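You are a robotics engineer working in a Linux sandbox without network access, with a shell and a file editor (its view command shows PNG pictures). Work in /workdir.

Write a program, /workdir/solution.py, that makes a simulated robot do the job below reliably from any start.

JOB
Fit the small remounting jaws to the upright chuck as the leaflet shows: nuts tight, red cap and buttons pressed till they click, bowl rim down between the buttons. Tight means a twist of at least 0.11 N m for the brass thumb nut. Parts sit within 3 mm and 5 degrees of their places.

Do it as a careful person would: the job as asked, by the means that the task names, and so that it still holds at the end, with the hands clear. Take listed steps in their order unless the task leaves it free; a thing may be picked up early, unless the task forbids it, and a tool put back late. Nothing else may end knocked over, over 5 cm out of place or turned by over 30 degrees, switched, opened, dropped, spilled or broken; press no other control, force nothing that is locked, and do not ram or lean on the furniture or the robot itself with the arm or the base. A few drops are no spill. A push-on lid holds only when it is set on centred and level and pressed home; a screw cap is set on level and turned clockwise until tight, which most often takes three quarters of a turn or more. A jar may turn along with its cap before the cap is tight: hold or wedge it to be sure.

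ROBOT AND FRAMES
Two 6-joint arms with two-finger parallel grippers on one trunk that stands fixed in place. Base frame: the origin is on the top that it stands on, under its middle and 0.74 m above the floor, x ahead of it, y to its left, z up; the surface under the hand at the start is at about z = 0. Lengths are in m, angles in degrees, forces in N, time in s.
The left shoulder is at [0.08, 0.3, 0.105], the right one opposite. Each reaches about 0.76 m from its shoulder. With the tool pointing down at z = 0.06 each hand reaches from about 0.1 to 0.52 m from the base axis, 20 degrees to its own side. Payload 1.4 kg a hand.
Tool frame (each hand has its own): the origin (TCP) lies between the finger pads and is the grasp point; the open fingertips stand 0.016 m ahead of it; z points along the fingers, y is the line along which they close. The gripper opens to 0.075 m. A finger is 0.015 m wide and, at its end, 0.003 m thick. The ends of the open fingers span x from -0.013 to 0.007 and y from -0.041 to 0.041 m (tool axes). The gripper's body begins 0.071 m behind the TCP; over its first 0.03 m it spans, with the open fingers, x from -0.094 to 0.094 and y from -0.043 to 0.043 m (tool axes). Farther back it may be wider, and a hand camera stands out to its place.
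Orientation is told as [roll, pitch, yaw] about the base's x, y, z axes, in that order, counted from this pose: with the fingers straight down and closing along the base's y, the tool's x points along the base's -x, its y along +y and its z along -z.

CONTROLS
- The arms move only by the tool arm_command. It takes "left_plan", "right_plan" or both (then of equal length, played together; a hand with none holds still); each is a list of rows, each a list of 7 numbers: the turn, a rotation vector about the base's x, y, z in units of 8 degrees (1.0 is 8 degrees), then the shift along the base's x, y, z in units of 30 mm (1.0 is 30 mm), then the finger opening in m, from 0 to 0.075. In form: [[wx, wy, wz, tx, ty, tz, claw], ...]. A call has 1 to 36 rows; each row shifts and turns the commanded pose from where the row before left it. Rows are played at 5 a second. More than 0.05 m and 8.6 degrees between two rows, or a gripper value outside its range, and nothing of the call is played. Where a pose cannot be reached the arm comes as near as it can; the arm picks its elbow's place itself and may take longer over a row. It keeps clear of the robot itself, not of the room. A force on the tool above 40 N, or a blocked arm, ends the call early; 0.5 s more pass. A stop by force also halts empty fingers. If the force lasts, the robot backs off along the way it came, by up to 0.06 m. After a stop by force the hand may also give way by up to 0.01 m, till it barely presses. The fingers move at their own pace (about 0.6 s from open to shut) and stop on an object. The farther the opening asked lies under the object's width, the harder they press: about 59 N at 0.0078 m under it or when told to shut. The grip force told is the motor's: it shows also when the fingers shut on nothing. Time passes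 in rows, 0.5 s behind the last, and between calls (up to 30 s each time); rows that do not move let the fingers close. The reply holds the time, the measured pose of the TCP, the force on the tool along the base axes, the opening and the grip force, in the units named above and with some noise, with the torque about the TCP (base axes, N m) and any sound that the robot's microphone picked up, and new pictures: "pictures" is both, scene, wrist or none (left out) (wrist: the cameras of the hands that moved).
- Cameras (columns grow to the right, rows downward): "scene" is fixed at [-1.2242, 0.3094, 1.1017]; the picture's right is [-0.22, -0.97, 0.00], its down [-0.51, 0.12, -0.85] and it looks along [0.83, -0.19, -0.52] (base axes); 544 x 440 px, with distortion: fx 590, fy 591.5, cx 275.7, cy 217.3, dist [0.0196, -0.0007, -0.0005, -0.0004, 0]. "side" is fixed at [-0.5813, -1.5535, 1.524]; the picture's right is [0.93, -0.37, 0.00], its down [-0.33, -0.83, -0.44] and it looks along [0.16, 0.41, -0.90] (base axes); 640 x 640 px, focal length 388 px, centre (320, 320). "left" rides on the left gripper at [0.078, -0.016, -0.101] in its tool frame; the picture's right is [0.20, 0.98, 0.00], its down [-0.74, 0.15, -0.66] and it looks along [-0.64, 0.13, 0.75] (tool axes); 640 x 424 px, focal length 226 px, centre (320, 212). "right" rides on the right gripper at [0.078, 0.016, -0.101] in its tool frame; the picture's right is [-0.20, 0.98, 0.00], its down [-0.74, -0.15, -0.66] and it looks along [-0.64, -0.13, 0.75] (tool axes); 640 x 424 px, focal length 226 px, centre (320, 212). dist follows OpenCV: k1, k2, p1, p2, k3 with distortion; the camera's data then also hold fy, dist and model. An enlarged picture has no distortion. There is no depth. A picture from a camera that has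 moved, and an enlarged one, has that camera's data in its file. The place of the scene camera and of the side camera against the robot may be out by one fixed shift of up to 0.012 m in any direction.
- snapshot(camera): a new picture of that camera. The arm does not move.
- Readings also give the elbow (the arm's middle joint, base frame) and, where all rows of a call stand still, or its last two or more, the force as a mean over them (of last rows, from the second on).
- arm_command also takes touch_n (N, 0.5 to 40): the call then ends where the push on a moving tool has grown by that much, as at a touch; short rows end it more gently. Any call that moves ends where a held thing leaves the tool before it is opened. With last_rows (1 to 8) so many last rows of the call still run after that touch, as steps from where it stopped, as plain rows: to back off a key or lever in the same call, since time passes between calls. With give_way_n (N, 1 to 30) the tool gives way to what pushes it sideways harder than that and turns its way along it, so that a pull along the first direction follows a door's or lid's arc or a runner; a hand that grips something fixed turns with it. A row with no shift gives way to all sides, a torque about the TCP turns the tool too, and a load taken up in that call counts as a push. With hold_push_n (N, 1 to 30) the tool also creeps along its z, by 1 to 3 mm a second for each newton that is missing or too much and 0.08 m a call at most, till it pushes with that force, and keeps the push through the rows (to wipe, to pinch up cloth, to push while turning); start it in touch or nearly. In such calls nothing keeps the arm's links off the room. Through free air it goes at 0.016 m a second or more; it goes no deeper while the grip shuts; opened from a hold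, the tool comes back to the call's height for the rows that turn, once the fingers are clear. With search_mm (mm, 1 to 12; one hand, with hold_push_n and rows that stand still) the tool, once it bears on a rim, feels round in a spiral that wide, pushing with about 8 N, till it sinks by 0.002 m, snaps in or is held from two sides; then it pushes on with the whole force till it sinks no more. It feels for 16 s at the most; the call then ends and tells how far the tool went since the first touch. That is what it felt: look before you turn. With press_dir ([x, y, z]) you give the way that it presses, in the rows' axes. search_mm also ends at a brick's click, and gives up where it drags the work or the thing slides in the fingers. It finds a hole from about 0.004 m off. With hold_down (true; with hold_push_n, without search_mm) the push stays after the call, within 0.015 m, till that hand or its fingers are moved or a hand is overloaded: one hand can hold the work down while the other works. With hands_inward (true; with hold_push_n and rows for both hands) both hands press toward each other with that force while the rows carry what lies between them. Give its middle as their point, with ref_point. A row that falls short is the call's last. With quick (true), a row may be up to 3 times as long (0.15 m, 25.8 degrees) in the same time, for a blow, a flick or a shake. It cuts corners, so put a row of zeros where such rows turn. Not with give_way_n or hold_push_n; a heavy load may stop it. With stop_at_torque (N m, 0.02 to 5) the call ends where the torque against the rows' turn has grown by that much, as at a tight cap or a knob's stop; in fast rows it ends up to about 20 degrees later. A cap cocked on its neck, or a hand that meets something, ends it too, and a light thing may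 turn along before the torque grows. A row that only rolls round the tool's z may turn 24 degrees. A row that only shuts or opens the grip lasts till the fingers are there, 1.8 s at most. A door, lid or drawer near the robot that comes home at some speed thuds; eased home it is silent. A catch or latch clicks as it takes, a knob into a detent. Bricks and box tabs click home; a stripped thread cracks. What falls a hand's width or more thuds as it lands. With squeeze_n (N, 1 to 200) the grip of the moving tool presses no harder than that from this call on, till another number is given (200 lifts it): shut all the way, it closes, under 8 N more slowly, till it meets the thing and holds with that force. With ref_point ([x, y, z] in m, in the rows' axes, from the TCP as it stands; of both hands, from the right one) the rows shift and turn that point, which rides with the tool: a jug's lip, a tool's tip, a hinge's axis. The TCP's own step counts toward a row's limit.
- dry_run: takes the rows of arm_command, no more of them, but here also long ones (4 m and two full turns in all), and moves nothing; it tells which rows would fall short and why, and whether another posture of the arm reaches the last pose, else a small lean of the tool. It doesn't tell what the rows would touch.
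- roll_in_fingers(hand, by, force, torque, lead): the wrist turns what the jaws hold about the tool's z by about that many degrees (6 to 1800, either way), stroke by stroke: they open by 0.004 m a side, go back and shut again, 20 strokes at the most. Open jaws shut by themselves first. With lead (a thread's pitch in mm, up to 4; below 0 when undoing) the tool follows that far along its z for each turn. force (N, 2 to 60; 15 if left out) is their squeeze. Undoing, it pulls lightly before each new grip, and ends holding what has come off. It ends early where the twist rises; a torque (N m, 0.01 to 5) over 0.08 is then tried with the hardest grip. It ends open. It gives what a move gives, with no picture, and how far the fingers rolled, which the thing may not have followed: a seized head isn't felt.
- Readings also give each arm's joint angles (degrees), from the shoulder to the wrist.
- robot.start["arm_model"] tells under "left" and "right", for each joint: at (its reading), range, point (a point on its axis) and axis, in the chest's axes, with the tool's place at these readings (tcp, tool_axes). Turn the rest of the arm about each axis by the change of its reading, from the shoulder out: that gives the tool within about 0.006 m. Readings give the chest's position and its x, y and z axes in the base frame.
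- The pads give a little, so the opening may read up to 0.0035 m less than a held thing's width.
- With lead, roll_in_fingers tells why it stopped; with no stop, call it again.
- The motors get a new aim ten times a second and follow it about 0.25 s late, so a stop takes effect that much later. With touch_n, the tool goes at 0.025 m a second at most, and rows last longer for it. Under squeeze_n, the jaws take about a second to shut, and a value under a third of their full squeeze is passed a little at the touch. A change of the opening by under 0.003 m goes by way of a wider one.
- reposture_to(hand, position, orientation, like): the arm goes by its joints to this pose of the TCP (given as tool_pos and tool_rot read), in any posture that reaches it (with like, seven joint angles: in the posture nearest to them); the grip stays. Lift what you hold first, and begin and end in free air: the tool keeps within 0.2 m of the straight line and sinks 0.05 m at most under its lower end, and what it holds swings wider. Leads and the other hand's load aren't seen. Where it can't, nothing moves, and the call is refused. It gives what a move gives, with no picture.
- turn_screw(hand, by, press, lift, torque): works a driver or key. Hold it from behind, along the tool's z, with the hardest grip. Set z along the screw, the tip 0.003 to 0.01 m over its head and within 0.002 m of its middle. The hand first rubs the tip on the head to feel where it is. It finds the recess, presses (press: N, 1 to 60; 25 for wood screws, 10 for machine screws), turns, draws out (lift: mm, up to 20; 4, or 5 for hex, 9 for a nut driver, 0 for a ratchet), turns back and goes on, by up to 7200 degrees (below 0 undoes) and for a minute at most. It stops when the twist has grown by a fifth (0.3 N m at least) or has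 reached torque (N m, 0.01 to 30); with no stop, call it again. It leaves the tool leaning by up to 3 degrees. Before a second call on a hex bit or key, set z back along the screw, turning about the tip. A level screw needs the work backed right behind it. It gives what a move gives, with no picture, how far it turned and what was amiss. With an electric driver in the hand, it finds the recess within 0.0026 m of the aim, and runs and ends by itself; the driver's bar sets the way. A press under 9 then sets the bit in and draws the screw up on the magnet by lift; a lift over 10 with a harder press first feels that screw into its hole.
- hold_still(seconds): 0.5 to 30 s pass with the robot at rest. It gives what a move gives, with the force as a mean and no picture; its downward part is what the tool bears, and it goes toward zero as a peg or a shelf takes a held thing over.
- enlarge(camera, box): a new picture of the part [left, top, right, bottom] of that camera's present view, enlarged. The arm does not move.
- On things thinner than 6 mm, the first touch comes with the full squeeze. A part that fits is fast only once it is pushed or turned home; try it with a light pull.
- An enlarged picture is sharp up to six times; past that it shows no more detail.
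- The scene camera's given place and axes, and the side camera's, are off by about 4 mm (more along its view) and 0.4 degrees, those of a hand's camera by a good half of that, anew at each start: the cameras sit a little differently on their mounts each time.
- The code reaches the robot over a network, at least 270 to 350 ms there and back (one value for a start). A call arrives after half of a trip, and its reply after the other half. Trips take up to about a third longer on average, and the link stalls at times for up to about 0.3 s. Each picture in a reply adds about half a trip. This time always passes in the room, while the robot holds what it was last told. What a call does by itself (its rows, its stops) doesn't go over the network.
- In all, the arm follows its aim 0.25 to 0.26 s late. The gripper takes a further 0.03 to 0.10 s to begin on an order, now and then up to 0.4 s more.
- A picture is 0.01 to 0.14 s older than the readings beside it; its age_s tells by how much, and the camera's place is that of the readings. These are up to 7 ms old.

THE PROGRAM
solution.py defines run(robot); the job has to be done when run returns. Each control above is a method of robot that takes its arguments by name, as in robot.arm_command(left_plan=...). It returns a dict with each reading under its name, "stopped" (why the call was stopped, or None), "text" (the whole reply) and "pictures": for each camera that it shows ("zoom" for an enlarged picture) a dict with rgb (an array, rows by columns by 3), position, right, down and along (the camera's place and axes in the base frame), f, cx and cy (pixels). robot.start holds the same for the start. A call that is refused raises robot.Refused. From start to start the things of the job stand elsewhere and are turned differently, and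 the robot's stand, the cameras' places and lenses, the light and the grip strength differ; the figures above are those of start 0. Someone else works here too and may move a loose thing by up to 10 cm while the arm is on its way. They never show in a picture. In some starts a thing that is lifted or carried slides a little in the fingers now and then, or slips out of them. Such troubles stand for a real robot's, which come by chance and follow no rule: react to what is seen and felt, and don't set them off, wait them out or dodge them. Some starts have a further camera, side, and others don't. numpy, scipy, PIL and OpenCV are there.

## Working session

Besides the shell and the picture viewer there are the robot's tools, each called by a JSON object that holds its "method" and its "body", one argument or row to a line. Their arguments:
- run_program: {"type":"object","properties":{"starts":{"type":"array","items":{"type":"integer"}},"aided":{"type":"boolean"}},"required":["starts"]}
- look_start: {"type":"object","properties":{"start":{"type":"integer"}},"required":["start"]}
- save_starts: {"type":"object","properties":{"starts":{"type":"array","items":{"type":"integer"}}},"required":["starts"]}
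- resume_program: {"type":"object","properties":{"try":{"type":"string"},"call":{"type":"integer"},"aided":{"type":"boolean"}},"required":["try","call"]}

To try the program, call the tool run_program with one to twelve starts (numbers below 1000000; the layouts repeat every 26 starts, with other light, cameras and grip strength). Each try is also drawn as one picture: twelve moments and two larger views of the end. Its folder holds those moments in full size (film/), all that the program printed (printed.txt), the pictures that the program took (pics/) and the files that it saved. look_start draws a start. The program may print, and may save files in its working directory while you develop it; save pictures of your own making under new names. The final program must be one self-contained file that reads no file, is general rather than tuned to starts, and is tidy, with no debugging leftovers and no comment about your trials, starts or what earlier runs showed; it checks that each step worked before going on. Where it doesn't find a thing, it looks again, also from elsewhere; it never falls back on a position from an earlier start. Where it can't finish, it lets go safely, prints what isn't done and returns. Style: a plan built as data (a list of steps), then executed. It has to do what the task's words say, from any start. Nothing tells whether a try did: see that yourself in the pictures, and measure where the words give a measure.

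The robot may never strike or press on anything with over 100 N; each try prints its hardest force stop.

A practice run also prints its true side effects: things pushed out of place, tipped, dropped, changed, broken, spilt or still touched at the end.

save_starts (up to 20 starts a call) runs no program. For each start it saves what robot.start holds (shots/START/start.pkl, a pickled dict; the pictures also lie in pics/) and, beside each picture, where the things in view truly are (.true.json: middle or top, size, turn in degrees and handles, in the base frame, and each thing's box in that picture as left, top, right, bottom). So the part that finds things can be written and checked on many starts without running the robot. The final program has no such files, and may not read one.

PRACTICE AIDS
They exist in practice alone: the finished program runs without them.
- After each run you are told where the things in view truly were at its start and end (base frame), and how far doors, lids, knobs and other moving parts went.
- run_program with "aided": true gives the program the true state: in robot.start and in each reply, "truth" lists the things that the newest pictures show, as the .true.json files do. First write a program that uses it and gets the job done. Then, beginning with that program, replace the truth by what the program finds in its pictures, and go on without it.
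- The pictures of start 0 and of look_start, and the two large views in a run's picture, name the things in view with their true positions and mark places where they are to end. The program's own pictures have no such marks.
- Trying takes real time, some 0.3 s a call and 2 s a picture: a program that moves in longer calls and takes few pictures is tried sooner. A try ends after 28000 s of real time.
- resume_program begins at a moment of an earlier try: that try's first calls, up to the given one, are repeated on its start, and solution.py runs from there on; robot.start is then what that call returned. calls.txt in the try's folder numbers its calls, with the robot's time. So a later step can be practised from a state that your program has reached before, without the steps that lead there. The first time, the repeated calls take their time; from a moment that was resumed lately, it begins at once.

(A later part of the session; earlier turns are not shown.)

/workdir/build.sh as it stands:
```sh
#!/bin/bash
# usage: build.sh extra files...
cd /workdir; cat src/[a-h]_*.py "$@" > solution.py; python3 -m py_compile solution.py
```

```bash
cd /workdir; awk '/PICK right quarter \[ *[56]/{p=1} p' runs/036_start21/log.txt | cut -c1-170 | head -44
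```

```text
 202.5 #80 PICK right quarter [  62. -164.    6.] tilt -5 q [ 68. -13.  52. -35.   5. -32.] real 159
 209.8 #83   look r quarter True q0.99 n180 [-0.32  0.24 -0.07 -0.91 -0.92 -0.46]
 212.6 #84   steer miss [-0.04 -0.14 -0.02 -0.47  0.4  -0.41] dq [ 0.31  0.05  0.03 -0.16 -0.14 -0.34] lead [ 0.05  0.46  0.3  -0.28 -0.44 -0.12] F [0.9, 0.6, 0.6]
 214.1 #86   look r quarter True q0.98 n170 [-0.09 -0.02 -0.13  0.39 -0.72 -0.34]
 216.7 #87   held [-0.15 -0.07  0.01 -0.19 -1.15 -0.76] op 0.0593
 216.7 #87 PUT right [ 301. -103.   72.]
 223.2 #90   hold True q0.87 n152 [ 0.36 -0.11 21.04  0.85  3.36  0.05] op 0.0591
 223.2 #90 TROUBLE a quarter has turned in the fingers
 226.2 #94   hold True q0.86 n151 [ 0.    0.02  0.18  0.05 -0.09 -0.01] op 0.0591
 226.2 #94 PUT right [ 281. -219.    0.]
 237.5 #97   press 5 F [2.09, -0.79, 5.45] off [-0.42 -1.73  7.5  -1.13  0.68]
 242.1 #100   put -> False
 242.1 #100 PICK right quarter [ 240. -260.    6.] tilt 5 q [  3. -15.  52. -41.  -2. -47.] real 203
 248.8 #103   look r quarter True q0.96 n172 [-0.05  0.04 -0.13  8.72 -1.72  0.14]
 251.6 #104   steer miss [ 0.12  0.23  0.43 -0.14  1.68  0.22] dq [ 0.43  0.23 -0.19  0.2   0.14 -0.  ] lead [-0.69  0.38  0.61 -0.78  0.36  0.59] F [-0.9, -0.4, 4.2]
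 253.1 #106   look r quarter True q0.93 n152 [ 0.1   0.05  0.08 -0.27  0.15 -0.2 ]
 255.6 #107   held [ 0.   -0.47  0.25 -1.47 -0.81  0.37] op 0.0586
 255.6 #107 PUT right [ 297. -103.   72.]
 261.8 #110   hold True q0.80 n131 [-0.08 -0.06  0.1  -0.01  0.02  0.01] op 0.0586
 261.8 #110   look r chuck True q0.59 n284 [ 0.06  0.17 -0.06 -0.84  0.17  1.15]
 261.8 #110   aim tip [ 0.57  0.   34.46] lean 0.2
 264.3 #112   hold True q0.81 n132 [-0.05 -0.05  0.07  0.01  0.01  0.01] op 0.0586
 264.3 #112   look r chuck True q0.59 n288 [-0.01  0.06 -0.27  0.27 -0.21 -0.09]
 264.3 #112   aim tip [ 0.4  -0.12 24.4 ] lean 0.1
 268.8 #114   press 3 F [1.3, 0.83, 3.38] off [-0.32  0.46  0.36 -0.22 -0.99]
 273.4 #117   put -> False
 273.4 #118   look r chuck True q0.54 n378 [-0.02  0.14 -0.02 -0.12 -0.25 -0.  ]
 273.4 #118   measure quarter True q0.92 n167 [ 0.97  3.87  0.08 -0.38  0.44 -1.44]
 273.4 #118   confirm quarter True [0.4 0.7 2.5] lean 4.0
 273.4 #118 END real 239 s, pictures 70
```

```bash
cd /workdir; ./build.sh x/dev.py; cat sm.py | head -30
```

```text
import sys,re
# summary of puts: per put, the last aim before each first press and the height reached
for fn in sys.argv[1:]:
    out=[];shape=None;n=0
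    for l in open(fn+'/log.txt'):
        if 'PICK' in l: shape=l.split()[4]
        if ' PUT ' in l: out.append('\n %s %s %s:'%(l.split()[1],shape[:3],l.split()[3][0]));n=0
        if 'aim tip' in l: aim=re.findall(r'-?\d+\.?\d*',l.split('tip')[1]);n+=1
        m=re.search(r'press (\S+) F \[(.*?)\] off \[(.*?)\]',l)
        if m:
            o=[float(v) for v in m[3].split()]
            if m[1]=='3': out.append(' [%dx %s,%s l%s]'%(n,aim[0],aim[1],aim[3]));n=0
            out.append(' %s:%.1f'%(m[1],o[4]))
        if 'heard' in l: out.append(' '+l.split('heard: ')[1].strip("']\n"))
        if 'TROUBLE' in l and 'tight' not in l and 'get to its' not in l and "isn't down" not in l: out.append(' !'+l.split('TROUBLE')[1].strip()[:60])
    print(fn,''.join(out))
```

{"method": "run_program", "body": {
  "starts": [100,101,102,103,104,105,106,107,108,109,110,111]
}}

```text
start 100: the program ran to its end; ended at 1420 s after 718 calls; force stops 0; side effects: none; picture: runs/037_start100/film.png
truly, at the start (base frame, m): small plywood quarter middle [0.301, -0.333, 0.006], turned -71.0 degrees; small plywood quarter middle [0.463, 0.034, 0.006], turned -88.0 degrees; small plywood quarter middle [0.455, -0.302, 0.006], turned -68.0 degrees; small plywood quarter middle [0.204, -0.095, 0.006], turned -91.0 degrees; rough ash bowl middle [0.575, 0.294, 0.032], turned 44.0 degrees; red dust cap middle [0.252, 0.122, 0.023], turned -122.0 degrees; brass thumb nut middle [0.305, 0.287, 0.025], turned -122.0 degrees; black jaw button middle [0.341, 0.264, 0.021], turned -122.0 degrees; black jaw button middle [0.376, 0.242, 0.021], turned -122.0 degrees; brass thumb nut middle [0.283, 0.251, 0.025], turned -122.0 degrees; black jaw button middle [0.318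, 0.229, 0.021], turned -122.0 degrees; black jaw button middle [0.354, 0.206, 0.021], turned -122.0 degrees; brass thumb nut middle [0.261, 0.215, 0.025], turned -122.0 degrees; black jaw button middle [0.296, 0.193, 0.021], turned -122.0 degrees; black jaw button middle [0.332, 0.171, 0.021], turned -122.0 degrees; brass thumb nut middle [0.227, 0.18, 0.025], turned 96.0 degrees
truly, at the end (base frame, m): small plywood quarter middle [0.29, -0.06, 0.078], turned 90.0 degrees; small plywood quarter middle [0.348, -0.002, 0.078], turned 1.0 degrees; small plywood quarter middle [0.406, -0.06, 0.078], turned -89.0 degrees; small plywood quarter middle [0.348, -0.118, 0.078], turned -179.0 degrees; rough ash bowl middle [0.348, -0.06, 0.116], turned -15.0 degrees; black jaw button middle [0.421, -0.029, 0.087], turned -143.0 degrees; black jaw button middle [0.318, -0.134, 0.087], turned -158.0 degrees; black jaw button middle [0.274, -0.091, 0.087], turned -174.0 degrees; black jaw button middle [0.317, 0.013, 0.087], turned -158.0 degrees; black jaw button middle [0.378, 0.014, 0.087], turned -128.0 degrees; black jaw button middle [0.274, -0.03, 0.087], turned -144.0 degrees; black jaw button middle [0.379, -0.133, 0.087], turned -159.0 degrees; black jaw button middle [0.422, -0.09, 0.087], turned -143.0 degrees
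All steps are done.

start 101: the program ran to its end; ended at 1392 s after 715 calls; force stops 0; side effects: none; picture: runs/037_start101/film.png
truly, at the start (base frame, m): small plywood quarter middle [0.183, -0.215, 0.006], turned -128.0 degrees; small plywood quarter middle [0.391, -0.198, 0.006], turned -74.0 degrees; small plywood quarter middle [0.147, -0.007, 0.006], turned 132.0 degrees; small plywood quarter middle [0.479, 0.174, 0.006], turned -95.0 degrees; rough ash bowl middle [0.523, 0.446, 0.032], turned -98.0 degrees; red dust cap middle [0.275, 0.201, 0.023], turned -99.0 degrees; black jaw button middle [0.302, 0.367, 0.021], turned -99.0 degrees; black jaw button middle [0.344, 0.36, 0.021], turned -99.0 degrees; brass thumb nut middle [0.254, 0.332, 0.025], turned -99.0 degrees; black jaw button middle [0.295, 0.326, 0.021], turned -99.0 degrees; black jaw button middle [0.337, 0.319, 0.021], turned -99.0 degrees; brass thumb nut middle [0.247, 0.291, 0.025], turned -99.0 degrees; black jaw button middle [0.33, 0.277, 0.021], turned -99.0 degrees; brass thumb nut middle [0.24, 0.25, 0.025], turned -99.0 degrees; black jaw button middle [0.282, 0.243, 0.021], turned -99.0 degrees; black jaw button middle [0.323, 0.236, 0.021], turned -99.0 degrees
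truly, at the end (base frame, m): small plywood quarter middle [0.406, 0.04, 0.078], turned -89.0 degrees; small plywood quarter middle [0.348, -0.018, 0.078], turned -179.0 degrees; small plywood quarter middle [0.29, 0.04, 0.078], turned 90.0 degrees; small plywood quarter middle [0.348, 0.098, 0.078], turned 0.0 degrees; rough ash bowl middle [0.347, 0.042, 0.116], turned -173.0 degrees; red dust cap middle [0.348, 0.04, 0.069], turned -113.0 degrees; black jaw button middle [0.317, 0.113, 0.087], turned -151.0 degrees; brass thumb nut middle [0.348, -0.006, 0.091], turned -94.0 degrees; black jaw button middle [0.378, 0.114, 0.087], turned -152.0 degrees; black jaw button middle [0.421, 0.071, 0.087], turned -136.0 degrees; brass thumb nut middle [0.394, 0.04, 0.091], turned -74.0 degrees; black jaw button middle [0.274, 0.01, 0.087], turned -152.0 degrees; black jaw button middle [0.379, -0.033, 0.087], turned -136.0 degrees; brass thumb nut middle [0.348, 0.086, 0.091], turned -48.0 degrees; black jaw button middle [0.274, 0.071, 0.087], turned -137.0 degrees; black jaw button middle [0.318, -0.034, 0.087], turned -136.0 degrees
All steps are done.

start 102: the program ran to its end; ended at 1707 s after 892 calls; force stops 0; side effects: none; picture: runs/037_start102/film.png
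truly, at the start (base frame, m): small plywood quarter middle [0.232, -0.104, 0.006], turned 19.0 degrees; small plywood quarter middle [0.323, -0.331, 0.006], turned 119.0 degrees; small plywood quarter middle [0.469, -0.233, 0.006], turned -90.0 degrees; small plywood quarter middle [0.472, 0.007, 0.006], turned -98.0 degrees; rough ash bowl middle [0.593, 0.212, 0.032], turned -83.0 degrees; red dust cap middle [0.347, 0.039, 0.023], turned -64.0 degrees; brass thumb nut middle [0.235, 0.172, 0.025], turned -64.0 degrees; black jaw button middle [0.273, 0.19, 0.021], turned -64.0 degrees; black jaw button middle [0.31, 0.209, 0.021], turned -64.0 degrees; brass thumb nut middle [0.253, 0.134, 0.025], turned -64.0 degrees; black jaw button middle [0.291, 0.153, 0.021], turned -64.0 degrees; black jaw button middle [0.329, 0.171, 0.021], turned -64.0 degrees; brass thumb nut middle [0.272, 0.096, 0.025], turned -64.0 degrees; black jaw button middle [0.31, 0.115, 0.021], turned -64.0 degrees; black jaw button middle [0.347, 0.133, 0.021], turned -64.0 degrees; brass thumb nut middle [0.29, 0.059, 0.025], turned -64.0 degrees
truly, at the end (base frame, m): small plywood quarter middle [0.348, -0.102, 0.078], turned 0.0 degrees; small plywood quarter middle [0.29, -0.16, 0.078], turned 90.0 degrees; small plywood quarter middle [0.348, -0.218, 0.078], turned -180.0 degrees; small plywood quarter middle [0.406, -0.16, 0.078], turned -89.0 degrees; rough ash bowl middle [0.347, -0.158, 0.116], turned -126.0 degrees; red dust cap middle [0.348, -0.16, 0.069], turned -94.0 degrees; brass thumb nut middle [0.348, -0.206, 0.091], turned -90.0 degrees; black jaw button middle [0.378, -0.086, 0.087], turned -87.0 degrees; black jaw button middle [0.274, -0.129, 0.087], turned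 -131.0 degrees; brass thumb nut middle [0.302, -0.16, 0.091], turned -88.0 degrees; black jaw button middle [0.379, -0.234, 0.087], turned -115.0 degrees; black jaw button middle [0.317, -0.086, 0.087], turned -86.0 degrees; brass thumb nut middle [0.394, -0.16, 0.091], turned -88.0 degrees; black jaw button middle [0.318, -0.234, 0.087], turned -114.0 degrees; black jaw button middle [0.274, -0.19, 0.087], turned -101.0 degrees; brass thumb nut middle [0.348, -0.114, 0.091], turned -74.0 degrees
Trying again: the right hand stopped: stopped in row 8 (right hand): the held thing left the tool; the commanded pose is now the measured one
Trying again: the right hand stopped: stopped in row 9 (right hand): the held thing left the tool; the commanded pose is now the measured one
Trying again: a button doesn't go into its place
All steps are done.

start 103: the program ran to its end; ended at 1388 s after 745 calls; force stops 0; side effects: none; picture: runs/037_start103/film.png
truly, at the start (base frame, m): small plywood quarter middle [0.487, -0.06, 0.006], turned -96.0 degrees; small plywood quarter middle [0.292, -0.267, 0.006], turned -85.0 degrees; small plywood quarter middle [0.43, -0.424, 0.006], turned 50.0 degrees; small plywood quarter middle [0.488, 0.101, 0.006], turned -93.0 degrees; rough ash bowl middle [0.584, 0.283, 0.032], turned -37.0 degrees; red dust cap middle [0.287, 0.068, 0.023], turned -112.0 degrees; brass thumb nut middle [0.312, 0.24, 0.025], turned -112.0 degrees; black jaw button middle [0.35, 0.224, 0.021], turned -112.0 degrees; black jaw button middle [0.389, 0.208, 0.021], turned -112.0 degrees; brass thumb nut middle [0.296, 0.201, 0.025], turned -112.0 degrees; black jaw button middle [0.335, 0.185, 0.021], turned -112.0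 degrees; black jaw button middle [0.373, 0.169, 0.021], turned -112.0 degrees; brass thumb nut middle [0.28, 0.162, 0.025], turned -112.0 degrees; black jaw button middle [0.319, 0.146, 0.021], turned -112.0 degrees; black jaw button middle [0.358, 0.13, 0.021], turned -112.0 degrees; brass thumb nut middle [0.264, 0.123, 0.025], turned -112.0 degrees
truly, at the end (base frame, m): small plywood quarter middle [0.406, -0.11, 0.078], turned -89.0 degrees; small plywood quarter middle [0.348, -0.168, 0.078], turned 180.0 degrees; small plywood quarter middle [0.29, -0.11, 0.078], turned 90.0 degrees; small plywood quarter middle [0.348, -0.052, 0.078], turned 0.0 degrees; rough ash bowl middle [0.347, -0.109, 0.116], turned -96.0 degrees; black jaw button middle [0.379, -0.036, 0.087], turned -148.0 degrees; black jaw button middle [0.274, -0.141, 0.087], turned -163.0 degrees; black jaw button middle [0.274, -0.079, 0.087], turned -163.0 degrees; black jaw button middle [0.317, -0.036, 0.087], turned -149.0 degrees; black jaw button middle [0.378, -0.184, 0.087], turned -149.0 degrees; black jaw button middle [0.317, -0.183, 0.087], turned -148.0 degrees; black jaw button middle [0.421, -0.079, 0.087], turned -133.0 degrees
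All steps are done.

start 104: the program ran to its end; ended at 1494 s after 810 calls; force stops 0; side effects: none; picture: runs/037_start104/film.png
truly, at the start (base frame, m): small plywood quarter middle [0.195, -0.218, 0.006], turned 64.0 degrees; small plywood quarter middle [0.458, -0.229, 0.006], turned -166.0 degrees; small plywood quarter middle [0.37, -0.392, 0.006], turned -125.0 degrees; small plywood quarter middle [0.467, -0.008, 0.006], turned -83.0 degrees; rough ash bowl middle [0.49, 0.256, 0.032], turned -92.0 degrees; red dust cap middle [0.314, 0.051, 0.023], turned -84.0 degrees; brass thumb nut middle [0.254, 0.213, 0.025], turned -84.0 degrees; black jaw button middle [0.296, 0.218, 0.021], turned -84.0 degrees; black jaw button middle [0.338, 0.222, 0.021], turned -84.0 degrees; brass thumb nut middle [0.259, 0.171, 0.025], turned -84.0 degrees; black jaw button middle [0.3, 0.176, 0.021], turned -84.0 degrees; black jaw button middle [0.342, 0.18, 0.021], turned -84.0 degrees; brass thumb nut middle [0.263, 0.13, 0.025], turned -84.0 degrees; black jaw button middle [0.305, 0.134, 0.021], turned -84.0 degrees; black jaw button middle [0.347, 0.139, 0.021], turned -84.0 degrees; brass thumb nut middle [0.268, 0.088, 0.025], turned -84.0 degrees
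truly, at the end (base frame, m): small plywood quarter middle [0.29, -0.16, 0.078], turned 90.0 degrees; small plywood quarter middle [0.406, -0.16, 0.078], turned -89.0 degrees; small plywood quarter middle [0.348, -0.218, 0.078], turned 180.0 degrees; small plywood quarter middle [0.348, -0.102, 0.078], turned 0.0 degrees; rough ash bowl middle [0.348, -0.16, 0.116], turned -135.0 degrees; red dust cap middle [0.348, -0.16, 0.069], turned -112.0 degrees; brass thumb nut middle [0.394, -0.16, 0.091], turned -100.0 degrees; black jaw button middle [0.317, -0.086, 0.087], turned -134.0 degrees; black jaw button middle [0.379, -0.086, 0.087], turned -119.0 degrees; brass thumb nut middle [0.348, -0.114, 0.091], turned -104.0 degrees; black jaw button middle [0.422, -0.129, 0.087], turned -119.0 degrees; black jaw button middle [0.274, -0.129, 0.087], turned -120.0 degrees; brass thumb nut middle [0.348, -0.206, 0.091], turned -102.0 degrees; black jaw button middle [0.378, -0.234, 0.087], turned -135.0 degrees; black jaw button middle [0.274, -0.19, 0.087], turned -121.0 degrees; brass thumb nut middle [0.302, -0.16, 0.091], turned -88.0 degrees
Trying again: a quarter is not where it was
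All steps are done.

start 105: the program ran to its end; ended at 1431 s after 734 calls; force stops 0; side effects: none; picture: runs/037_start105/film.png
truly, at the start (base frame, m): small plywood quarter middle [0.166, -0.14, 0.006], turned 163.0 degrees; small plywood quarter middle [0.272, -0.35, 0.006], turned -108.0 degrees; small plywood quarter middle [0.413, -0.425, 0.006], turned 75.0 degrees; small plywood quarter middle [0.49, 0.021, 0.006], turned -90.0 degrees; rough ash bowl middle [0.557, 0.211, 0.032], turned -79.0 degrees; red dust cap middle [0.359, -0.023, 0.023], turned -80.0 degrees; brass thumb nut middle [0.288, 0.135, 0.025], turned -80.0 degrees; black jaw button middle [0.329, 0.142, 0.021], turned -80.0 degrees; black jaw button middle [0.371, 0.15, 0.021], turned -80.0 degrees; brass thumb nut middle [0.295, 0.094, 0.025], turned -80.0 degrees; black jaw button middle [0.337, 0.101, 0.021], turned -80.0 degrees; black jaw button middle [0.378, 0.108, 0.021], turned -80.0 degrees; brass thumb nut middle [0.303, 0.052, 0.025], turned -80.0 degrees; black jaw button middle [0.344, 0.06, 0.021], turned -80.0 degrees; black jaw button middle [0.385, 0.067, 0.021], turned -80.0 degrees; brass thumb nut middle [0.304, -0.007, 0.025], turned 6.0 degrees
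truly, at the end (base frame, m): small plywood quarter middle [0.406, -0.16, 0.078], turned -90.0 degrees; small plywood quarter middle [0.348, -0.102, 0.078], turned 0.0 degrees; small plywood quarter middle [0.29, -0.16, 0.078], turned 90.0 degrees; small plywood quarter middle [0.348, -0.218, 0.078], turned 180.0 degrees; rough ash bowl middle [0.348, -0.161, 0.116], turned -124.0 degrees; black jaw button middle [0.378, -0.086, 0.087], turned -103.0 degrees; black jaw button middle [0.317, -0.086, 0.087], turned -103.0 degrees; black jaw button middle [0.378, -0.234, 0.087], turned -132.0 degrees; black jaw button middle [0.317, -0.234, 0.087], turned -118.0 degrees; black jaw button middle [0.422, -0.13, 0.087], turned -101.0 degrees; black jaw button middle [0.274, -0.19, 0.087], turned -88.0 degrees
All steps are done.

start 106: the program ran to its end; ended at 3573 s after 874 calls; force stops 0; side effects: none; picture: runs/037_start106/film.png
truly, at the start (base frame, m): small plywood quarter middle [0.206, -0.359, 0.006], turned -135.0 degrees; small plywood quarter middle [0.36, -0.408, 0.006], turned -87.0 degrees; small plywood quarter middle [0.451, -0.36, 0.006], turned -90.0 degrees; small plywood quarter middle [0.432, -0.072, 0.006], turned -78.0 degrees; rough ash bowl middle [0.469, 0.211, 0.032], turned -54.0 degrees; leaflet middle [0.597, -0.13, 0.133], turned -89.0 degrees; button board middle [0.231, 0.051, 0.009], turned -67.0 degrees; padauk wedge middle [0.313, -0.615, 0.012], turned -90.0 degrees; maple wedge middle [0.243, -0.615, 0.012], turned -90.0 degrees; walnut floor disc middle [0.453, -0.65, 0.012], turned -90.0 degrees; maple wedge middle [0.313, -0.7, 0.012], turned -90.0 degrees; walnut wedge middle [0.243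, -0.7, 0.012], turned -90.0 degrees
truly, at the end (base frame, m): small plywood quarter middle [0.298, -0.218, 0.078], turned 180.0 degrees; small plywood quarter middle [0.24, -0.16, 0.078], turned 90.0 degrees; small plywood quarter middle [0.298, -0.102, 0.078], turned 0.0 degrees; small plywood quarter middle [0.356, -0.16, 0.078], turned -90.0 degrees; rough ash bowl middle [0.469, 0.211, 0.032], turned -54.0 degrees; brass thumb nut middle [0.298, -0.114, 0.097], turned -66.0 degrees; black jaw button middle [0.286, 0.028, 0.021], turned -67.0 degrees
asured one
Trying again: the left hand stopped: stopped in row 13 (left hand): the arm was blocked; the commanded pose is now the measured one
Trying again: the left hand stopped: stopped in row 13 (left hand): the arm was blocked; the commanded pose is now the measured one
Trying again: the left hand stopped: stopped in row 13 (left hand): the arm was blocked (forearm on something outside); the commanded pose is now the measured one
Trying again: the left hand stopped: stopped in row 14 (left hand): the arm was blocked (forearm on something outside); the commanded pose is now the measured one
Trying again: the left hand stopped: stopped in row 13 (left hand): the arm was blocked (forearm on something outside); the commanded pose is now the measured one
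Trying again: the left hand stopped: stopped in row 13 (left hand): the arm was blocked (forearm on something outside); the commanded pose is now the measured one
Trying again: the left hand stopped: stopped in row 13 (left hand): the arm was blocked; the commanded pose is now the measured one
Trying again: the left hand stopped: stopped in row 13 (left hand): the arm was blocked (forearm on something outside); the commanded pose is now the measured one
Trying again: the left hand stopped: stopped in row 13 (left hand): the arm was blocked; the commanded pose is now the measured one
Trying again: the left hand stopped: stopped in row 13 (left hand): the arm was blocked; the commanded pose is now the measured one
Trying again: the left hand stopped: stopped in row 13 (left hand): the arm was blocked; the commanded pose is now the measured one
Trying again: the left hand stopped: stopped in row 13 (left hand): the arm was blocked (forearm on something outside); the commanded pose is now the measured one
Trying again: the left hand stopped: stopped in row 13 (left hand): the arm was blocked (forearm on something outside); the commanded pose is now the measured one
Trying again: the left hand stopped: stopped in row 13 (left hand): the arm was blocked; the commanded pose is now the measured one
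Trying again: the left hand stopped: stopped in row 13 (left hand): the arm was blocked; the commanded pose is now the measured one
Gave up: the left hand stopped: stopped in row 13 (left hand): the arm was blocked; the commanded pose is now the measured one. Not done: start the four thumb nuts on the studs; screw the nuts tight; press the eight buttons into the outermost holes; set the bowl rim down between the buttons

start 107: the program ran to its end; ended at 1547 s after 802 calls; force stops 0; side effects: none; picture: runs/037_start107/film.png
truly, at the start (base frame, m): small plywood quarter middle [0.213, -0.364, 0.006], turned 2.0 degrees; small plywood quarter middle [0.17, -0.036, 0.006], turned 151.0 degrees; small plywood quarter middle [0.394, -0.261, 0.006], turned -69.0 degrees; small plywood quarter middle [0.439, 0.074, 0.006], turned -90.0 degrees; rough ash bowl middle [0.551, 0.264, 0.032], turned -109.0 degrees; red dust cap middle [0.317, 0.084, 0.023], turned -81.0 degrees; brass thumb nut middle [0.233, 0.244, 0.025], turned -127.0 degrees; black jaw button middle [0.291, 0.25, 0.021], turned -81.0 degrees; black jaw button middle [0.333, 0.256, 0.021], turned -81.0 degrees; brass thumb nut middle [0.256, 0.202, 0.025], turned -81.0 degrees; black jaw button middle [0.298, 0.208, 0.021], turned -81.0 degrees; black jaw button middle [0.339, 0.215, 0.021], turned -81.0 degrees; brass thumb nut middle [0.262, 0.161, 0.025], turned -81.0 degrees; black jaw button middle [0.304, 0.167, 0.021], turned -81.0 degrees; black jaw button middle [0.345, 0.173, 0.021], turned -81.0 degrees; brass thumb nut middle [0.269, 0.119, 0.025], turned -81.0 degrees
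truly, at the end (base frame, m): small plywood quarter middle [0.24, -0.11, 0.078], turned 90.0 degrees; small plywood quarter middle [0.298, -0.168, 0.078], turned -180.0 degrees; small plywood quarter middle [0.298, -0.052, 0.078], turned 0.0 degrees; small plywood quarter middle [0.356, -0.11, 0.078], turned -90.0 degrees; rough ash bowl middle [0.299, -0.111, 0.116], turned -169.0 degrees; black jaw button middle [0.268, -0.036, 0.087], turned -120.0 degrees; black jaw button middle [0.372, -0.079, 0.087], turned -119.0 degrees; black jaw button middle [0.329, -0.037, 0.087], turned -119.0 degrees; black jaw button middle [0.224, -0.141, 0.087], turned -132.0 degrees; black jaw button middle [0.329, -0.184, 0.087], turned -120.0 degrees; black jaw button middle [0.224, -0.08, 0.087], turned -118.0 degrees; black jaw button middle [0.267, -0.184, 0.087], turned -120.0 degrees
Trying again: a quarter is not where it was
All steps are done.

start 108: the program ran to its end; ended at 1458 s after 715 calls; force stops 0; side effects: none; picture: runs/037_start108/film.png
truly, at the start (base frame, m): small plywood quarter middle [0.195, -0.144, 0.006], turned -130.0 degrees; small plywood quarter middle [0.221, -0.362, 0.006], turned 139.0 degrees; small plywood quarter middle [0.455, -0.424, 0.006], turned 105.0 degrees; small plywood quarter middle [0.458, -0.112, 0.006], turned -127.0 degrees; rough ash bowl middle [0.474, 0.219, 0.032], turned 87.0 degrees; leaflet middle [0.643, -0.16, 0.133], turned -90.0 degrees; button board middle [0.247, 0.087, 0.009], turned -112.0 degrees; padauk wedge middle [0.363, -0.615, 0.012], turned -90.0 degrees; maple wedge middle [0.293, -0.615, 0.012], turned -90.0 degrees; walnut floor disc middle [0.503, -0.65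, 0.012], turned -90.0 degrees; maple wedge middle [0.363, -0.7, 0.012], turned -90.0 degrees; walnut wedge middle [0.293, -0.7, 0.012], turned -90.0 degrees
truly, at the end (base frame, m): small plywood quarter middle [0.29, -0.16, 0.078], turned 90.0 degrees; small plywood quarter middle [0.406, -0.16, 0.078], turned -89.0 degrees; small plywood quarter middle [0.348, -0.102, 0.078], turned 0.0 degrees; small plywood quarter middle [0.348, -0.218, 0.078], turned 180.0 degrees; rough ash bowl middle [0.348, -0.159, 0.116], turned 43.0 degrees; black jaw button middle [0.422, -0.129, 0.087], turned -147.0 degrees; black jaw button middle [0.274, -0.191, 0.087], turned -148.0 degrees; black jaw button middle [0.378, -0.086, 0.087], turned -133.0 degrees; black jaw button middle [0.317, -0.234, 0.087], turned -148.0 degrees
All steps are done.

start 109: the program ran to its end; ended at 1539 s after 811 calls; force stops 0; side effects: none; picture: runs/037_start109/film.png
truly, at the start (base frame, m): small plywood quarter middle [0.124, -0.096, 0.006], turned 32.0 degrees; small plywood quarter middle [0.295, -0.296, 0.006], turned -168.0 degrees; small plywood quarter middle [0.46, -0.362, 0.006], turned -56.0 degrees; small plywood quarter middle [0.469, -0.04, 0.006], turned -78.0 degrees; rough ash bowl middle [0.496, 0.202, 0.032], turned -3.0 degrees; red dust cap middle [0.314, 0.041, 0.023], turned -90.0 degrees; brass thumb nut middle [0.279, 0.227, 0.025], turned -2.0 degrees; black jaw button middle [0.314, 0.209, 0.021], turned -90.0 degrees; black jaw button middle [0.356, 0.209, 0.021], turned -90.0 degrees; brass thumb nut middle [0.272, 0.167, 0.025], turned -90.0 degrees; black jaw button middle [0.314, 0.167, 0.021], turned -90.0 degrees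; black jaw button middle [0.356, 0.167, 0.021], turned -90.0 degrees; brass thumb nut middle [0.272, 0.125, 0.025], turned -90.0 degrees; black jaw button middle [0.314, 0.125, 0.021], turned -90.0 degrees; black jaw button middle [0.356, 0.125, 0.021], turned -90.0 degrees; brass thumb nut middle [0.272, 0.083, 0.025], turned -90.0 degrees
truly, at the end (base frame, m): small plywood quarter middle [0.29, -0.16, 0.078], turned 90.0 degrees; small plywood quarter middle [0.348, -0.218, 0.078], turned 180.0 degrees; small plywood quarter middle [0.348, -0.102, 0.078], turned 0.0 degrees; small plywood quarter middle [0.406, -0.16, 0.078], turned -89.0 degrees; rough ash bowl middle [0.348, -0.161, 0.116], turned -49.0 degrees; black jaw button middle [0.274, -0.129, 0.087], turned -143.0 degrees; black jaw button middle [0.317, -0.086, 0.087], turned -128.0 degrees; black jaw button middle [0.422, -0.19, 0.087], turned -128.0 degrees; black jaw button middle [0.378, -0.086, 0.087], turned -114.0 degrees; black jaw button middle [0.317, -0.234, 0.087], turned -144.0 degrees; black jaw button middle [0.379, -0.234, 0.087], turned -145.0 degrees; black jaw button middle [0.274, -0.191, 0.087], turned -128.0 degrees; black jaw button middle [0.421, -0.129, 0.087], turned -112.0 degrees
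Trying again: a quarter doesn't show in the fingers as it should
Trying again: a quarter is not where it was
All steps are done.

start 110: the program ran to its end; ended at 1563 s after 831 calls; force stops 0; side effects: none; picture: runs/037_start110/film.png
truly, at the start (base frame, m): small plywood quarter middle [0.23, -0.296, 0.006], turned -36.0 degrees; small plywood quarter middle [0.392, -0.282, 0.006], turned -96.0 degrees; small plywood quarter middle [0.492, -0.273, 0.006], turned -86.0 degrees; small plywood quarter middle [0.471, 0.088, 0.006], turned -103.0 degrees; rough ash bowl middle [0.538, 0.305, 0.032], turned -83.0 degrees; red dust cap middle [0.185, 0.112, 0.023], turned -128.0 degrees; brass thumb nut middle [0.255, 0.271, 0.025], turned -128.0 degrees; black jaw button middle [0.288, 0.245, 0.021], turned -128.0 degrees; black jaw button middle [0.321, 0.22, 0.021], turned -128.0 degrees; brass thumb nut middle [0.229, 0.238, 0.025], turned -128.0 degrees; black jaw button middle [0.262, 0.212, 0.021], turned -128.0 degrees; black jaw button middle [0.296, 0.187, 0.021], turned -128.0 degrees; brass thumb nut middle [0.203, 0.204, 0.025], turned -128.0 degrees; black jaw button middle [0.237, 0.179, 0.021], turned -128.0 degrees; black jaw button middle [0.27, 0.153, 0.021], turned -128.0 degrees; brass thumb nut middle [0.178, 0.171, 0.025], turned -128.0 degrees
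truly, at the end (base frame, m): small plywood quarter middle [0.29, -0.06, 0.078], turned 90.0 degrees; small plywood quarter middle [0.348, -0.118, 0.078], turned 180.0 degrees; small plywood quarter middle [0.406, -0.06, 0.078], turned -89.0 degrees; small plywood quarter middle [0.348, -0.002, 0.078], turned 1.0 degrees; rough ash bowl middle [0.346, -0.058, 0.116], turned -143.0 degrees; black jaw button middle [0.378, 0.014, 0.087], turned -149.0 degrees; black jaw button middle [0.274, -0.091, 0.087], turned 180.0 degrees; black jaw button middle [0.274, -0.03, 0.087], turned -150.0 degrees; black jaw button middle [0.317, 0.013, 0.087], turned -150.0 degrees; black jaw button middle [0.317, -0.134, 0.087], turned -165.0 degrees; black jaw button middle [0.421, -0.029, 0.087], turned -164.0 degrees; black jaw button middle [0.378, -0.134, 0.087], turned -166.0 degrees
Trying again: the right hand stopped: stopped in row 9 (right hand): the held thing left the tool; the commanded pose is now the measured one
All steps are done.

start 111: the program ran to its end; ended at 1560 s after 771 calls; force stops 0; side effects: none; picture: runs/037_start111/film.png
truly, at the start (base frame, m): small plywood quarter middle [0.321, -0.284, 0.006], turned 151.0 degrees; small plywood quarter middle [0.189, -0.043, 0.006], turned -132.0 degrees; small plywood quarter middle [0.48, -0.294, 0.006], turned -89.0 degrees; small plywood quarter middle [0.454, 0.05, 0.006], turned -37.0 degrees; rough ash bowl middle [0.611, 0.301, 0.032], turned -104.0 degrees; black jaw button middle [0.295, 0.313, 0.021], turned -96.0 degrees; black jaw button middle [0.337, 0.309, 0.021], turned -96.0 degrees; black jaw button middle [0.333, 0.267, 0.021], turned -96.0 degrees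; black jaw button middle [0.329, 0.225, 0.021], turned -96.0 degrees; black jaw button middle [0.324, 0.184, 0.021], turned -96.0 degrees; button board middle [0.287, 0.23, 0.009], turned -96.0 degrees; padauk wedge middle [0.363, -0.515, 0.012], turned -90.0 degrees; maple wedge middle [0.293, -0.515, 0.012], turned -90.0 degrees; walnut floor disc middle [0.503, -0.55, 0.012], turned -90.0 degrees; maple wedge middle [0.363, -0.6, 0.012], turned -90.0 degrees; leaflet middle [0.643, -0.06, 0.133], turned -90.0 degrees
truly, at the end (base frame, m): small plywood quarter middle [0.348, -0.118, 0.078], turned 180.0 degrees; small plywood quarter middle [0.406, -0.06, 0.078], turned -89.0 degrees; small plywood quarter middle [0.29, -0.06, 0.078], turned 90.0 degrees; small plywood quarter middle [0.348, -0.002, 0.078], turned 1.0 degrees; rough ash bowl middle [0.347, -0.058, 0.116], turned -148.0 degrees; black jaw button middle [0.274, -0.091, 0.087], turned -162.0 degrees; black jaw button middle [0.317, -0.134, 0.087], turned -147.0 degrees; black jaw button middle [0.378, 0.014, 0.087], turned -132.0 degrees; black jaw button middle [0.422, -0.029, 0.087], turned -117.0 degrees
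Trying again: a nut is not where it was
All steps are done.
```

```bash
cd /workdir; grep -n "STEP\|PICK\|TROUBLE\|SETTLE" runs/037_start106/log.txt | cut -c1-170 | head -34; grep -c TROUBLE runs/037_start106/log.txt; grep -h SETTLE runs/037_*/log.txt | cut -c1-140 | head
```

```text
36:  74.2 #12 STEP cap
37:  74.2 #12 PICK right cap [270. -23.  23.] tilt 5 q [ 51.  24.   5. -31.  -2.  -6.] real 118
64: 113.1 #36 STEP quarter
65: 113.1 #36 PICK right quarter [437. -64.   6.] tilt 5 q [ 34.  46. -25. -20.   4.  69.] real 169
95: 155.3 #63 PICK right quarter [ 216. -355.    6.] tilt 5 q [-13. -15.  52. -37.   3.  59.] real 234
124: 196.4 #89 PICK right quarter [ 461. -352.    6.] tilt 5 q [-11.  35.  -7. -26.  -6. -77.] real 295
151: 238.3 #114 PICK right quarter [ 371. -401.    6.] tilt 5 q [-22.  20.  16. -35.  -6. -64.] real 352
181: 284.3 #142 STEP nut
182: 284.3 #142 PICK right nut [214.  -1.  25.] tilt 5 q [ 61.  21.   9. -32.  -1.  -1.] real 422
190: 302.1 #151 TROUBLE the right hand stopped: stopped in row 14 (right hand): the held thing left the tool; the commanded pose is now the measured one
213: 409.0 #177 TROUBLE the left hand stopped: stopped in row 14 (left hand): the arm was blocked; the commanded pose is now the measured one
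235: 518.3 #201 TROUBLE the left hand stopped: stopped in row 14 (left hand): the arm was blocked (forearm on something outside); the commanded pose is now the measured o
257: 627.8 #225 TROUBLE the left hand stopped: stopped in row 14 (left hand): the arm was blocked; the commanded pose is now the measured one
279: 737.0 #249 TROUBLE the left hand stopped: stopped in row 13 (left hand): the arm was blocked; the commanded pose is now the measured one
302: 845.6 #273 TROUBLE the left hand stopped: stopped in row 13 (left hand): the arm was blocked; the commanded pose is now the measured one
324: 955.5 #297 TROUBLE the left hand stopped: stopped in row 13 (left hand): the arm was blocked; the commanded pose is now the measured one
346:1064.5 #321 TROUBLE the left hand stopped: stopped in row 13 (left hand): the arm was blocked; the commanded pose is now the measured one
368:1172.8 #345 TROUBLE the left hand stopped: stopped in row 13 (left hand): the arm was blocked; the commanded pose is now the measured one
390:1281.2 #369 TROUBLE the left hand stopped: stopped in row 13 (left hand): the arm was blocked; the commanded pose is now the measured one
412:1390.1 #393 TROUBLE the left hand stopped: stopped in row 13 (left hand): the arm was blocked (forearm on something outside); the commanded pose is now the measured o
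434:1499.0 #417 TROUBLE the left hand stopped: stopped in row 13 (left hand): the arm was blocked; the commanded pose is now the measured one
456:1607.8 #441 TROUBLE the left hand stopped: stopped in row 13 (left hand): the arm was blocked; the commanded pose is now the measured one
478:1716.6 #465 TROUBLE the left hand stopped: stopped in row 13 (left hand): the arm was blocked; the commanded pose is now the measured one
500:1825.7 #489 TROUBLE the left hand stopped: stopped in row 13 (left hand): the arm was blocked (forearm on something outside); the commanded pose is now the measured o
522:1934.9 #513 TROUBLE the left hand stopped: stopped in row 13 (left hand): the arm was blocked; the commanded pose is now the measured one
544:2044.2 #537 TROUBLE the left hand stopped: stopped in row 13 (left hand): the arm was blocked; the commanded pose is now the measured one
566:2152.8 #561 TROUBLE the left hand stopped: stopped in row 13 (left hand): the arm was blocked (forearm on something outside); the commanded pose is now the measured o
588:2261.4 #585 TROUBLE the left hand stopped: stopped in row 14 (left hand): the arm was blocked (forearm on something outside); the commanded pose is now the measured o
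610:2369.8 #609 TROUBLE the left hand stopped: stopped in row 13 (left hand): the arm was blocked (forearm on something outside); the commanded pose is now the measured o
632:2478.5 #633 TROUBLE the left hand stopped: stopped in row 13 (left hand): the arm was blocked (forearm on something outside); the commanded pose is now the measured o
654:2587.6 #657 TROUBLE the left hand stopped: stopped in row 13 (left hand): the arm was blocked; the commanded pose is now the measured one
676:2696.4 #681 TROUBLE the left hand stopped: stopped in row 13 (left hand): the arm was blocked (forearm on something outside); the commanded pose is now the measured o
698:2805.4 #705 TROUBLE the left hand stopped: stopped in row 13 (left hand): the arm was blocked; the commanded pose is now the measured one
720:2914.3 #729 TROUBLE the left hand stopped: stopped in row 13 (left hand): the arm was blocked; the commanded pose is now the measured one
30
1402.2 #708   SETTLE off [-0.13  0.22  1.93 -0.36  0.12  0.24] F [0.6, -2.2, -1.2]
 215.6 #79   SETTLE off [ -29.14   26.88  -34.4     6.49   -9.07 -142.53] F [-1.6, 0.2, -0.5]
 325.5 #140   SETTLE off [ 12.76  20.93 -33.39   0.06  -2.85 -18.93] F [-1.9, -1.2, -1.4]
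1677.8 #874   SETTLE off [-0.02  0.24  1.94 -0.35 -0.37  0.06] F [0.6, -2.6, -0.4]
 578.2 #300   SETTLE off [ 0.2  -0.24  1.53 -0.92 -0.15 -0.24] F [1.1, -1.4, 0.1]
1251.2 #629   SETTLE off [ 0.21 -0.91  1.53 -1.19 -0.01  0.37] F [-0.8, -1.9, -0.4]
1522.6 #786   SETTLE off [ 0.03  0.02  1.84 -0.26 -0.06 -0.01] F [-0.8, 1.6, -3.7]
 347.7 #173   SETTLE off [ 32.12   8.9  -17.03  -7.56 -13.25 -44.19] F [-1.9, -3.0, -1.0]
```

```bash
cd /workdir; sed -n 182,214p runs/037_start106/log.txt | cut -c1-150; grep -B6 -A3 "SETTLE off \[ *-\?[0-9][0-9]" runs/037_*/log.txt | cut -c10-200 | head -50; ls runs/037_start106/pics | sed -n '150,200p' | grep png | tr '\n' ' '
```

```text
 284.3 #142 PICK right nut [214.  -1.  25.] tilt 5 q [ 61.  21.   9. -32.  -1.  -1.] real 422
 291.4 #145   look r board True q0.96 n108 [ 0.11 -0.13  0.37 -4.71 -0.02  0.7 ]
 291.4 #145   look r nut True q0.90 n85 [-0.05  0.02  0.02  1.34  0.19  0.3 ]
 294.3 #146   steer miss [-0.05  0.01  0.03  0.43 -0.61  0.46] dq [-0.15 -0.01 -0.07  0.13 -0.01  0.1 ] lead [ 0.35  0.34  0.66 -0.59 -0.34  0.39] F [
 295.7 #148   look r nut True q1.00 n65 [-0.01  0.02 -0.02 -0.1  -0.74  0.3 ]
 298.2 #149   held [ 0.   -0.12  0.57  0.2   0.19 -0.58] op 0.0206
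 298.2 #149 PUT right [ 304. -110.   84.]
 302.1 #151    << ['stopped in row 14 (right hand): the held thing left the tool; the commanded pose is now the measured one']
 302.1 #151 TROUBLE the right hand stopped: stopped in row 14 (right hand): the held thing left the tool; the commanded pose is now the measured one
 304.4 #155   hold True q1.00 n65 [-0.01  0.02 -0.02 -0.1  -0.74  0.3 ] op 0.0
 310.4 #157   look r board True q0.95 n100 [ 0.03 -0.27 -0.03  1.51 -0.5  -0.07]
 310.4 #157   look r chuck True q0.77 n619 [0.09 0.09 0.01 0.32 0.21 0.29]
 314.7 #158   look r board True q0.93 n57 [ 0.18  0.09  0.09 -1.12  0.08  1.85]
 314.7 #158   look r chuck True q0.76 n566 [ 0.26  0.13 -0.13  0.09  0.23 -0.93]
 320.0 #159   look r chuck True q0.68 n505 [-0.11 -0.15  0.42  0.31 -0.14  0.26]
 324.5 #160   look r board True q0.98 n122 [ 0.39  0.07  0.23 -2.15  1.58  1.  ]
 335.0 #162   look l board True q1.00 n141 [-0.1   0.33 -0.02 -0.85 -0.7   1.46]
 335.0 #162   look l chuck False q0.57 n416 [0.   0.16 0.16 0.1  0.26 0.1 ]
 340.7 #163   look l board True q0.83 n101 [ 0.15  0.12  0.17 -1.15  0.62  0.88]
 340.7 #163   look l chuck True q0.71 n226 [-0.31  0.45  0.06  0.47  0.33  0.06]
 351.2 #165   look r board True q0.88 n45 [ 0.03  0.04  0.24 -1.41  0.64  0.27]
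 351.2 #165   look r chuck True q0.74 n556 [0.12 0.04 0.08 0.22 0.15 0.34]
 361.9 #167   look l chuck False q0.55 n251 [-0.26  0.23 -0.21 -2.21 -1.29  1.1 ]
 365.9 #168   look l bowl True q0.78 n113 [ 0.01  0.12  0.01  1.64  0.93 -0.37]
 365.9 #168   look l board True q1.00 n78 [-0.09  0.02  0.06 -0.14 -0.24  0.71]
 365.9 #168   look l chuck True q0.60 n426 [-0.01  0.21 -0.03  0.05  0.05  0.02]
 376.9 #170   look r board True q0.96 n108 [ 0.29  0.08  0.24 -2.24  1.1   0.5 ]
 381.3 #171   look r bowl True q0.77 n68 [-0.28  0.01 -0.21  2.5   1.81 -0.8 ]
 391.0 #173   look l bowl True q0.85 n99 [ 0.06  0.11 -0.16 -0.98 -2.13 -0.42]
 400.6 #175   look r chuck True q0.75 n482 [ 0.23  0.13 -0.12  0.35 -0.56  0.74]
 409.0 #177    << ['the left forearm leant on something, up to 28 N', 'stopped in row 14 (left hand): the arm was blocked; the commanded pose is now t
 409.0 #177 TROUBLE the left hand stopped: stopped in row 14 (left hand): the arm was blocked; the commanded pose is now the measured one
 419.9 #181   look r board True q0.92 n90 [-0.04 -0.03  0.21 -1.47  0.4  -0.28]
start102/log.txt- 206.7 #73   steer miss [-0.15  0.09 -0.22 -0.39 -0.91  1.22] dq [-0.07 -0.11 -0.12  0.33 -0.13 -0.15] lead [-0.3   1.03  0.05 -0.38 -0.46  0.49] F [-0.2, 0.0, 0.2]
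start102/log.txt- 208.0 #74   steer miss [ 0.05  0.01  0.09 -0.5   1.52  0.22] dq [ 0.19 -0.08  0.08  0.    0.06 -0.1 ] lead [-0.05  1.07 -0.07 -0.29  0.25  0.55] F [0.1, -1.5, 3.3]
start102/log.txt- 210.0 #76   look r quarter True q0.98 n161 [ 0.09  0.07  0.59 -0.33  0.56 -0.26]
start102/log.txt- 212.8 #77   held [-0.09 -0.17 -0.37 -1.24  0.9   0.51] op 0.0583
start102/log.txt- 212.8 #77 PUT right [ 351. -161.   72.]
start102/log.txt- 215.6 #79    << ['stopped in row 8 (right hand): the held thing left the tool; the commanded pose is now the measured one']
start102/log.txt: 215.6 #79   SETTLE off [ -29.14   26.88  -34.4     6.49   -9.07 -142.53] F [-1.6, 0.2, -0.5]
start102/log.txt- 215.6 #79 TROUBLE the right hand stopped: stopped in row 8 (right hand): the held thing left the tool; the commanded pose is now the measured one
start102/log.txt- 217.9 #83   hold True q0.98 n161 [ 0.09  0.07  0.59 -0.33  0.56 -0.26] op 0.0
start102/log.txt- 224.8 #85   look r quarter True q1.00 n148 [-0.    0.25  0.26 -0.97  1.65 -0.64]

start102/log.txt- 314.9 #134   look r quarter True q0.98 n178 [ 0.16  0.22 -0.09  1.13  0.03 -0.72]
start102/log.txt- 317.9 #135   steer miss [-0.12  0.01  0.45 -1.02  1.44  0.32] dq [ 0.24  0.16 -0.4   0.38 -0.07  0.26] lead [ 0.27 -1.41  2.26 -1.74  0.38  0.22] F [2.5, 1.7, 1.9]
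start102/log.txt- 319.9 #137   look r quarter True q0.94 n152 [ 0.11  0.01  0.94 -1.3   1.25  0.16]
start102/log.txt- 322.5 #138   held [-0.07 -0.01 -0.43  0.39 -0.68  0.23] op 0.0582
start102/log.txt- 322.5 #138 PUT right [ 351. -160.   72.]
start102/log.txt- 325.5 #140    << ['stopped in row 9 (right hand): the held thing left the tool; the commanded pose is now the measured one']
start102/log.txt: 325.5 #140   SETTLE off [ 12.76  20.93 -33.39   0.06  -2.85 -18.93] F [-1.9, -1.2, -1.4]
start102/log.txt- 325.5 #140 TROUBLE the right hand stopped: stopped in row 9 (right hand): the held thing left the tool; the commanded pose is now the measured one
start102/log.txt- 328.0 #144   hold True q0.94 n152 [ 0.11  0.01  0.94 -1.3   1.25  0.16] op 0.0
start102/log.txt- 334.2 #146   found quarter [486.  11.   6.] q0.98 n179 [-0.03 -0.11 -4.07 -3.95 -7.57 -0.35]

start110/log.txt- 339.4 #167   steer miss [ 0.01 -0.02 -0.01  0.3   0.47 -1.42] dq [-0.02  0.15  0.06 -0.22 -0.02  0.  ] lead [ 0.35 -0.78 -0.4  -0.36 -0.18 -0.62] F [1.0, 0.7, 0.4]
start110/log.txt- 340.7 #168   steer miss [-0.57  0.09 -0.06 -0.32 -2.77 -0.18] dq [-0.03 -0.12  0.17  0.54 -0.07  0.01] lead [ 0.08 -0.62 -0.55  0.04 -0.13 -0.21] F [-0.1, -2.6, -1.8]
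start110/log.txt- 342.1 #170   look r nut True q0.95 n62 [ 0.07 -0.02 -0.03  0.47  0.12  0.94]
start110/log.txt- 344.7 #171   held [-0.08 -0.35  0.02 -1.58  0.2   1.09] op 0.0207
start110/log.txt- 344.7 #171 PUT right [389. -59.  85.]
start110/log.txt- 347.7 #173    << ['stopped in row 9 (right hand): the held thing left the tool; the commanded pose is now the measured one']
start110/log.txt: 347.7 #173   SETTLE off [ 32.12   8.9  -17.03  -7.56 -13.25 -44.19] F [-1.9, -3.0, -1.0]
start110/log.txt- 347.7 #173 TROUBLE the right hand stopped: stopped in row 9 (right hand): the held thing left the tool; the commanded pose is now the measured one
start110/log.txt- 350.0 #177   hold True q0.95 n62 [ 0.07 -0.02 -0.03  0.47  0.12  0.94] op 0.0
start110/log.txt- 363.1 #180   look l chuck True q0.68 n244 [ 0.05 -0.02 -0.07  0.06 -0.44 -1.  ]
131_right.png 132_zoom.png 133_right.png 134_zoom.png 140_right.png 141_zoom.png 143_right.png 145_zoom.png 148_right.png 149_zoom.png 154_right.png 155_zoom.png 156_right.png 157_zoom.png 158_right.png 159_zoom.png 160_right.png 161_zoom.png 162_right.png 163_zoom.png 164_right.png 165_zoom.png 171_right.png 172_zoom.png 174_right.png 175_zoom.png 
```

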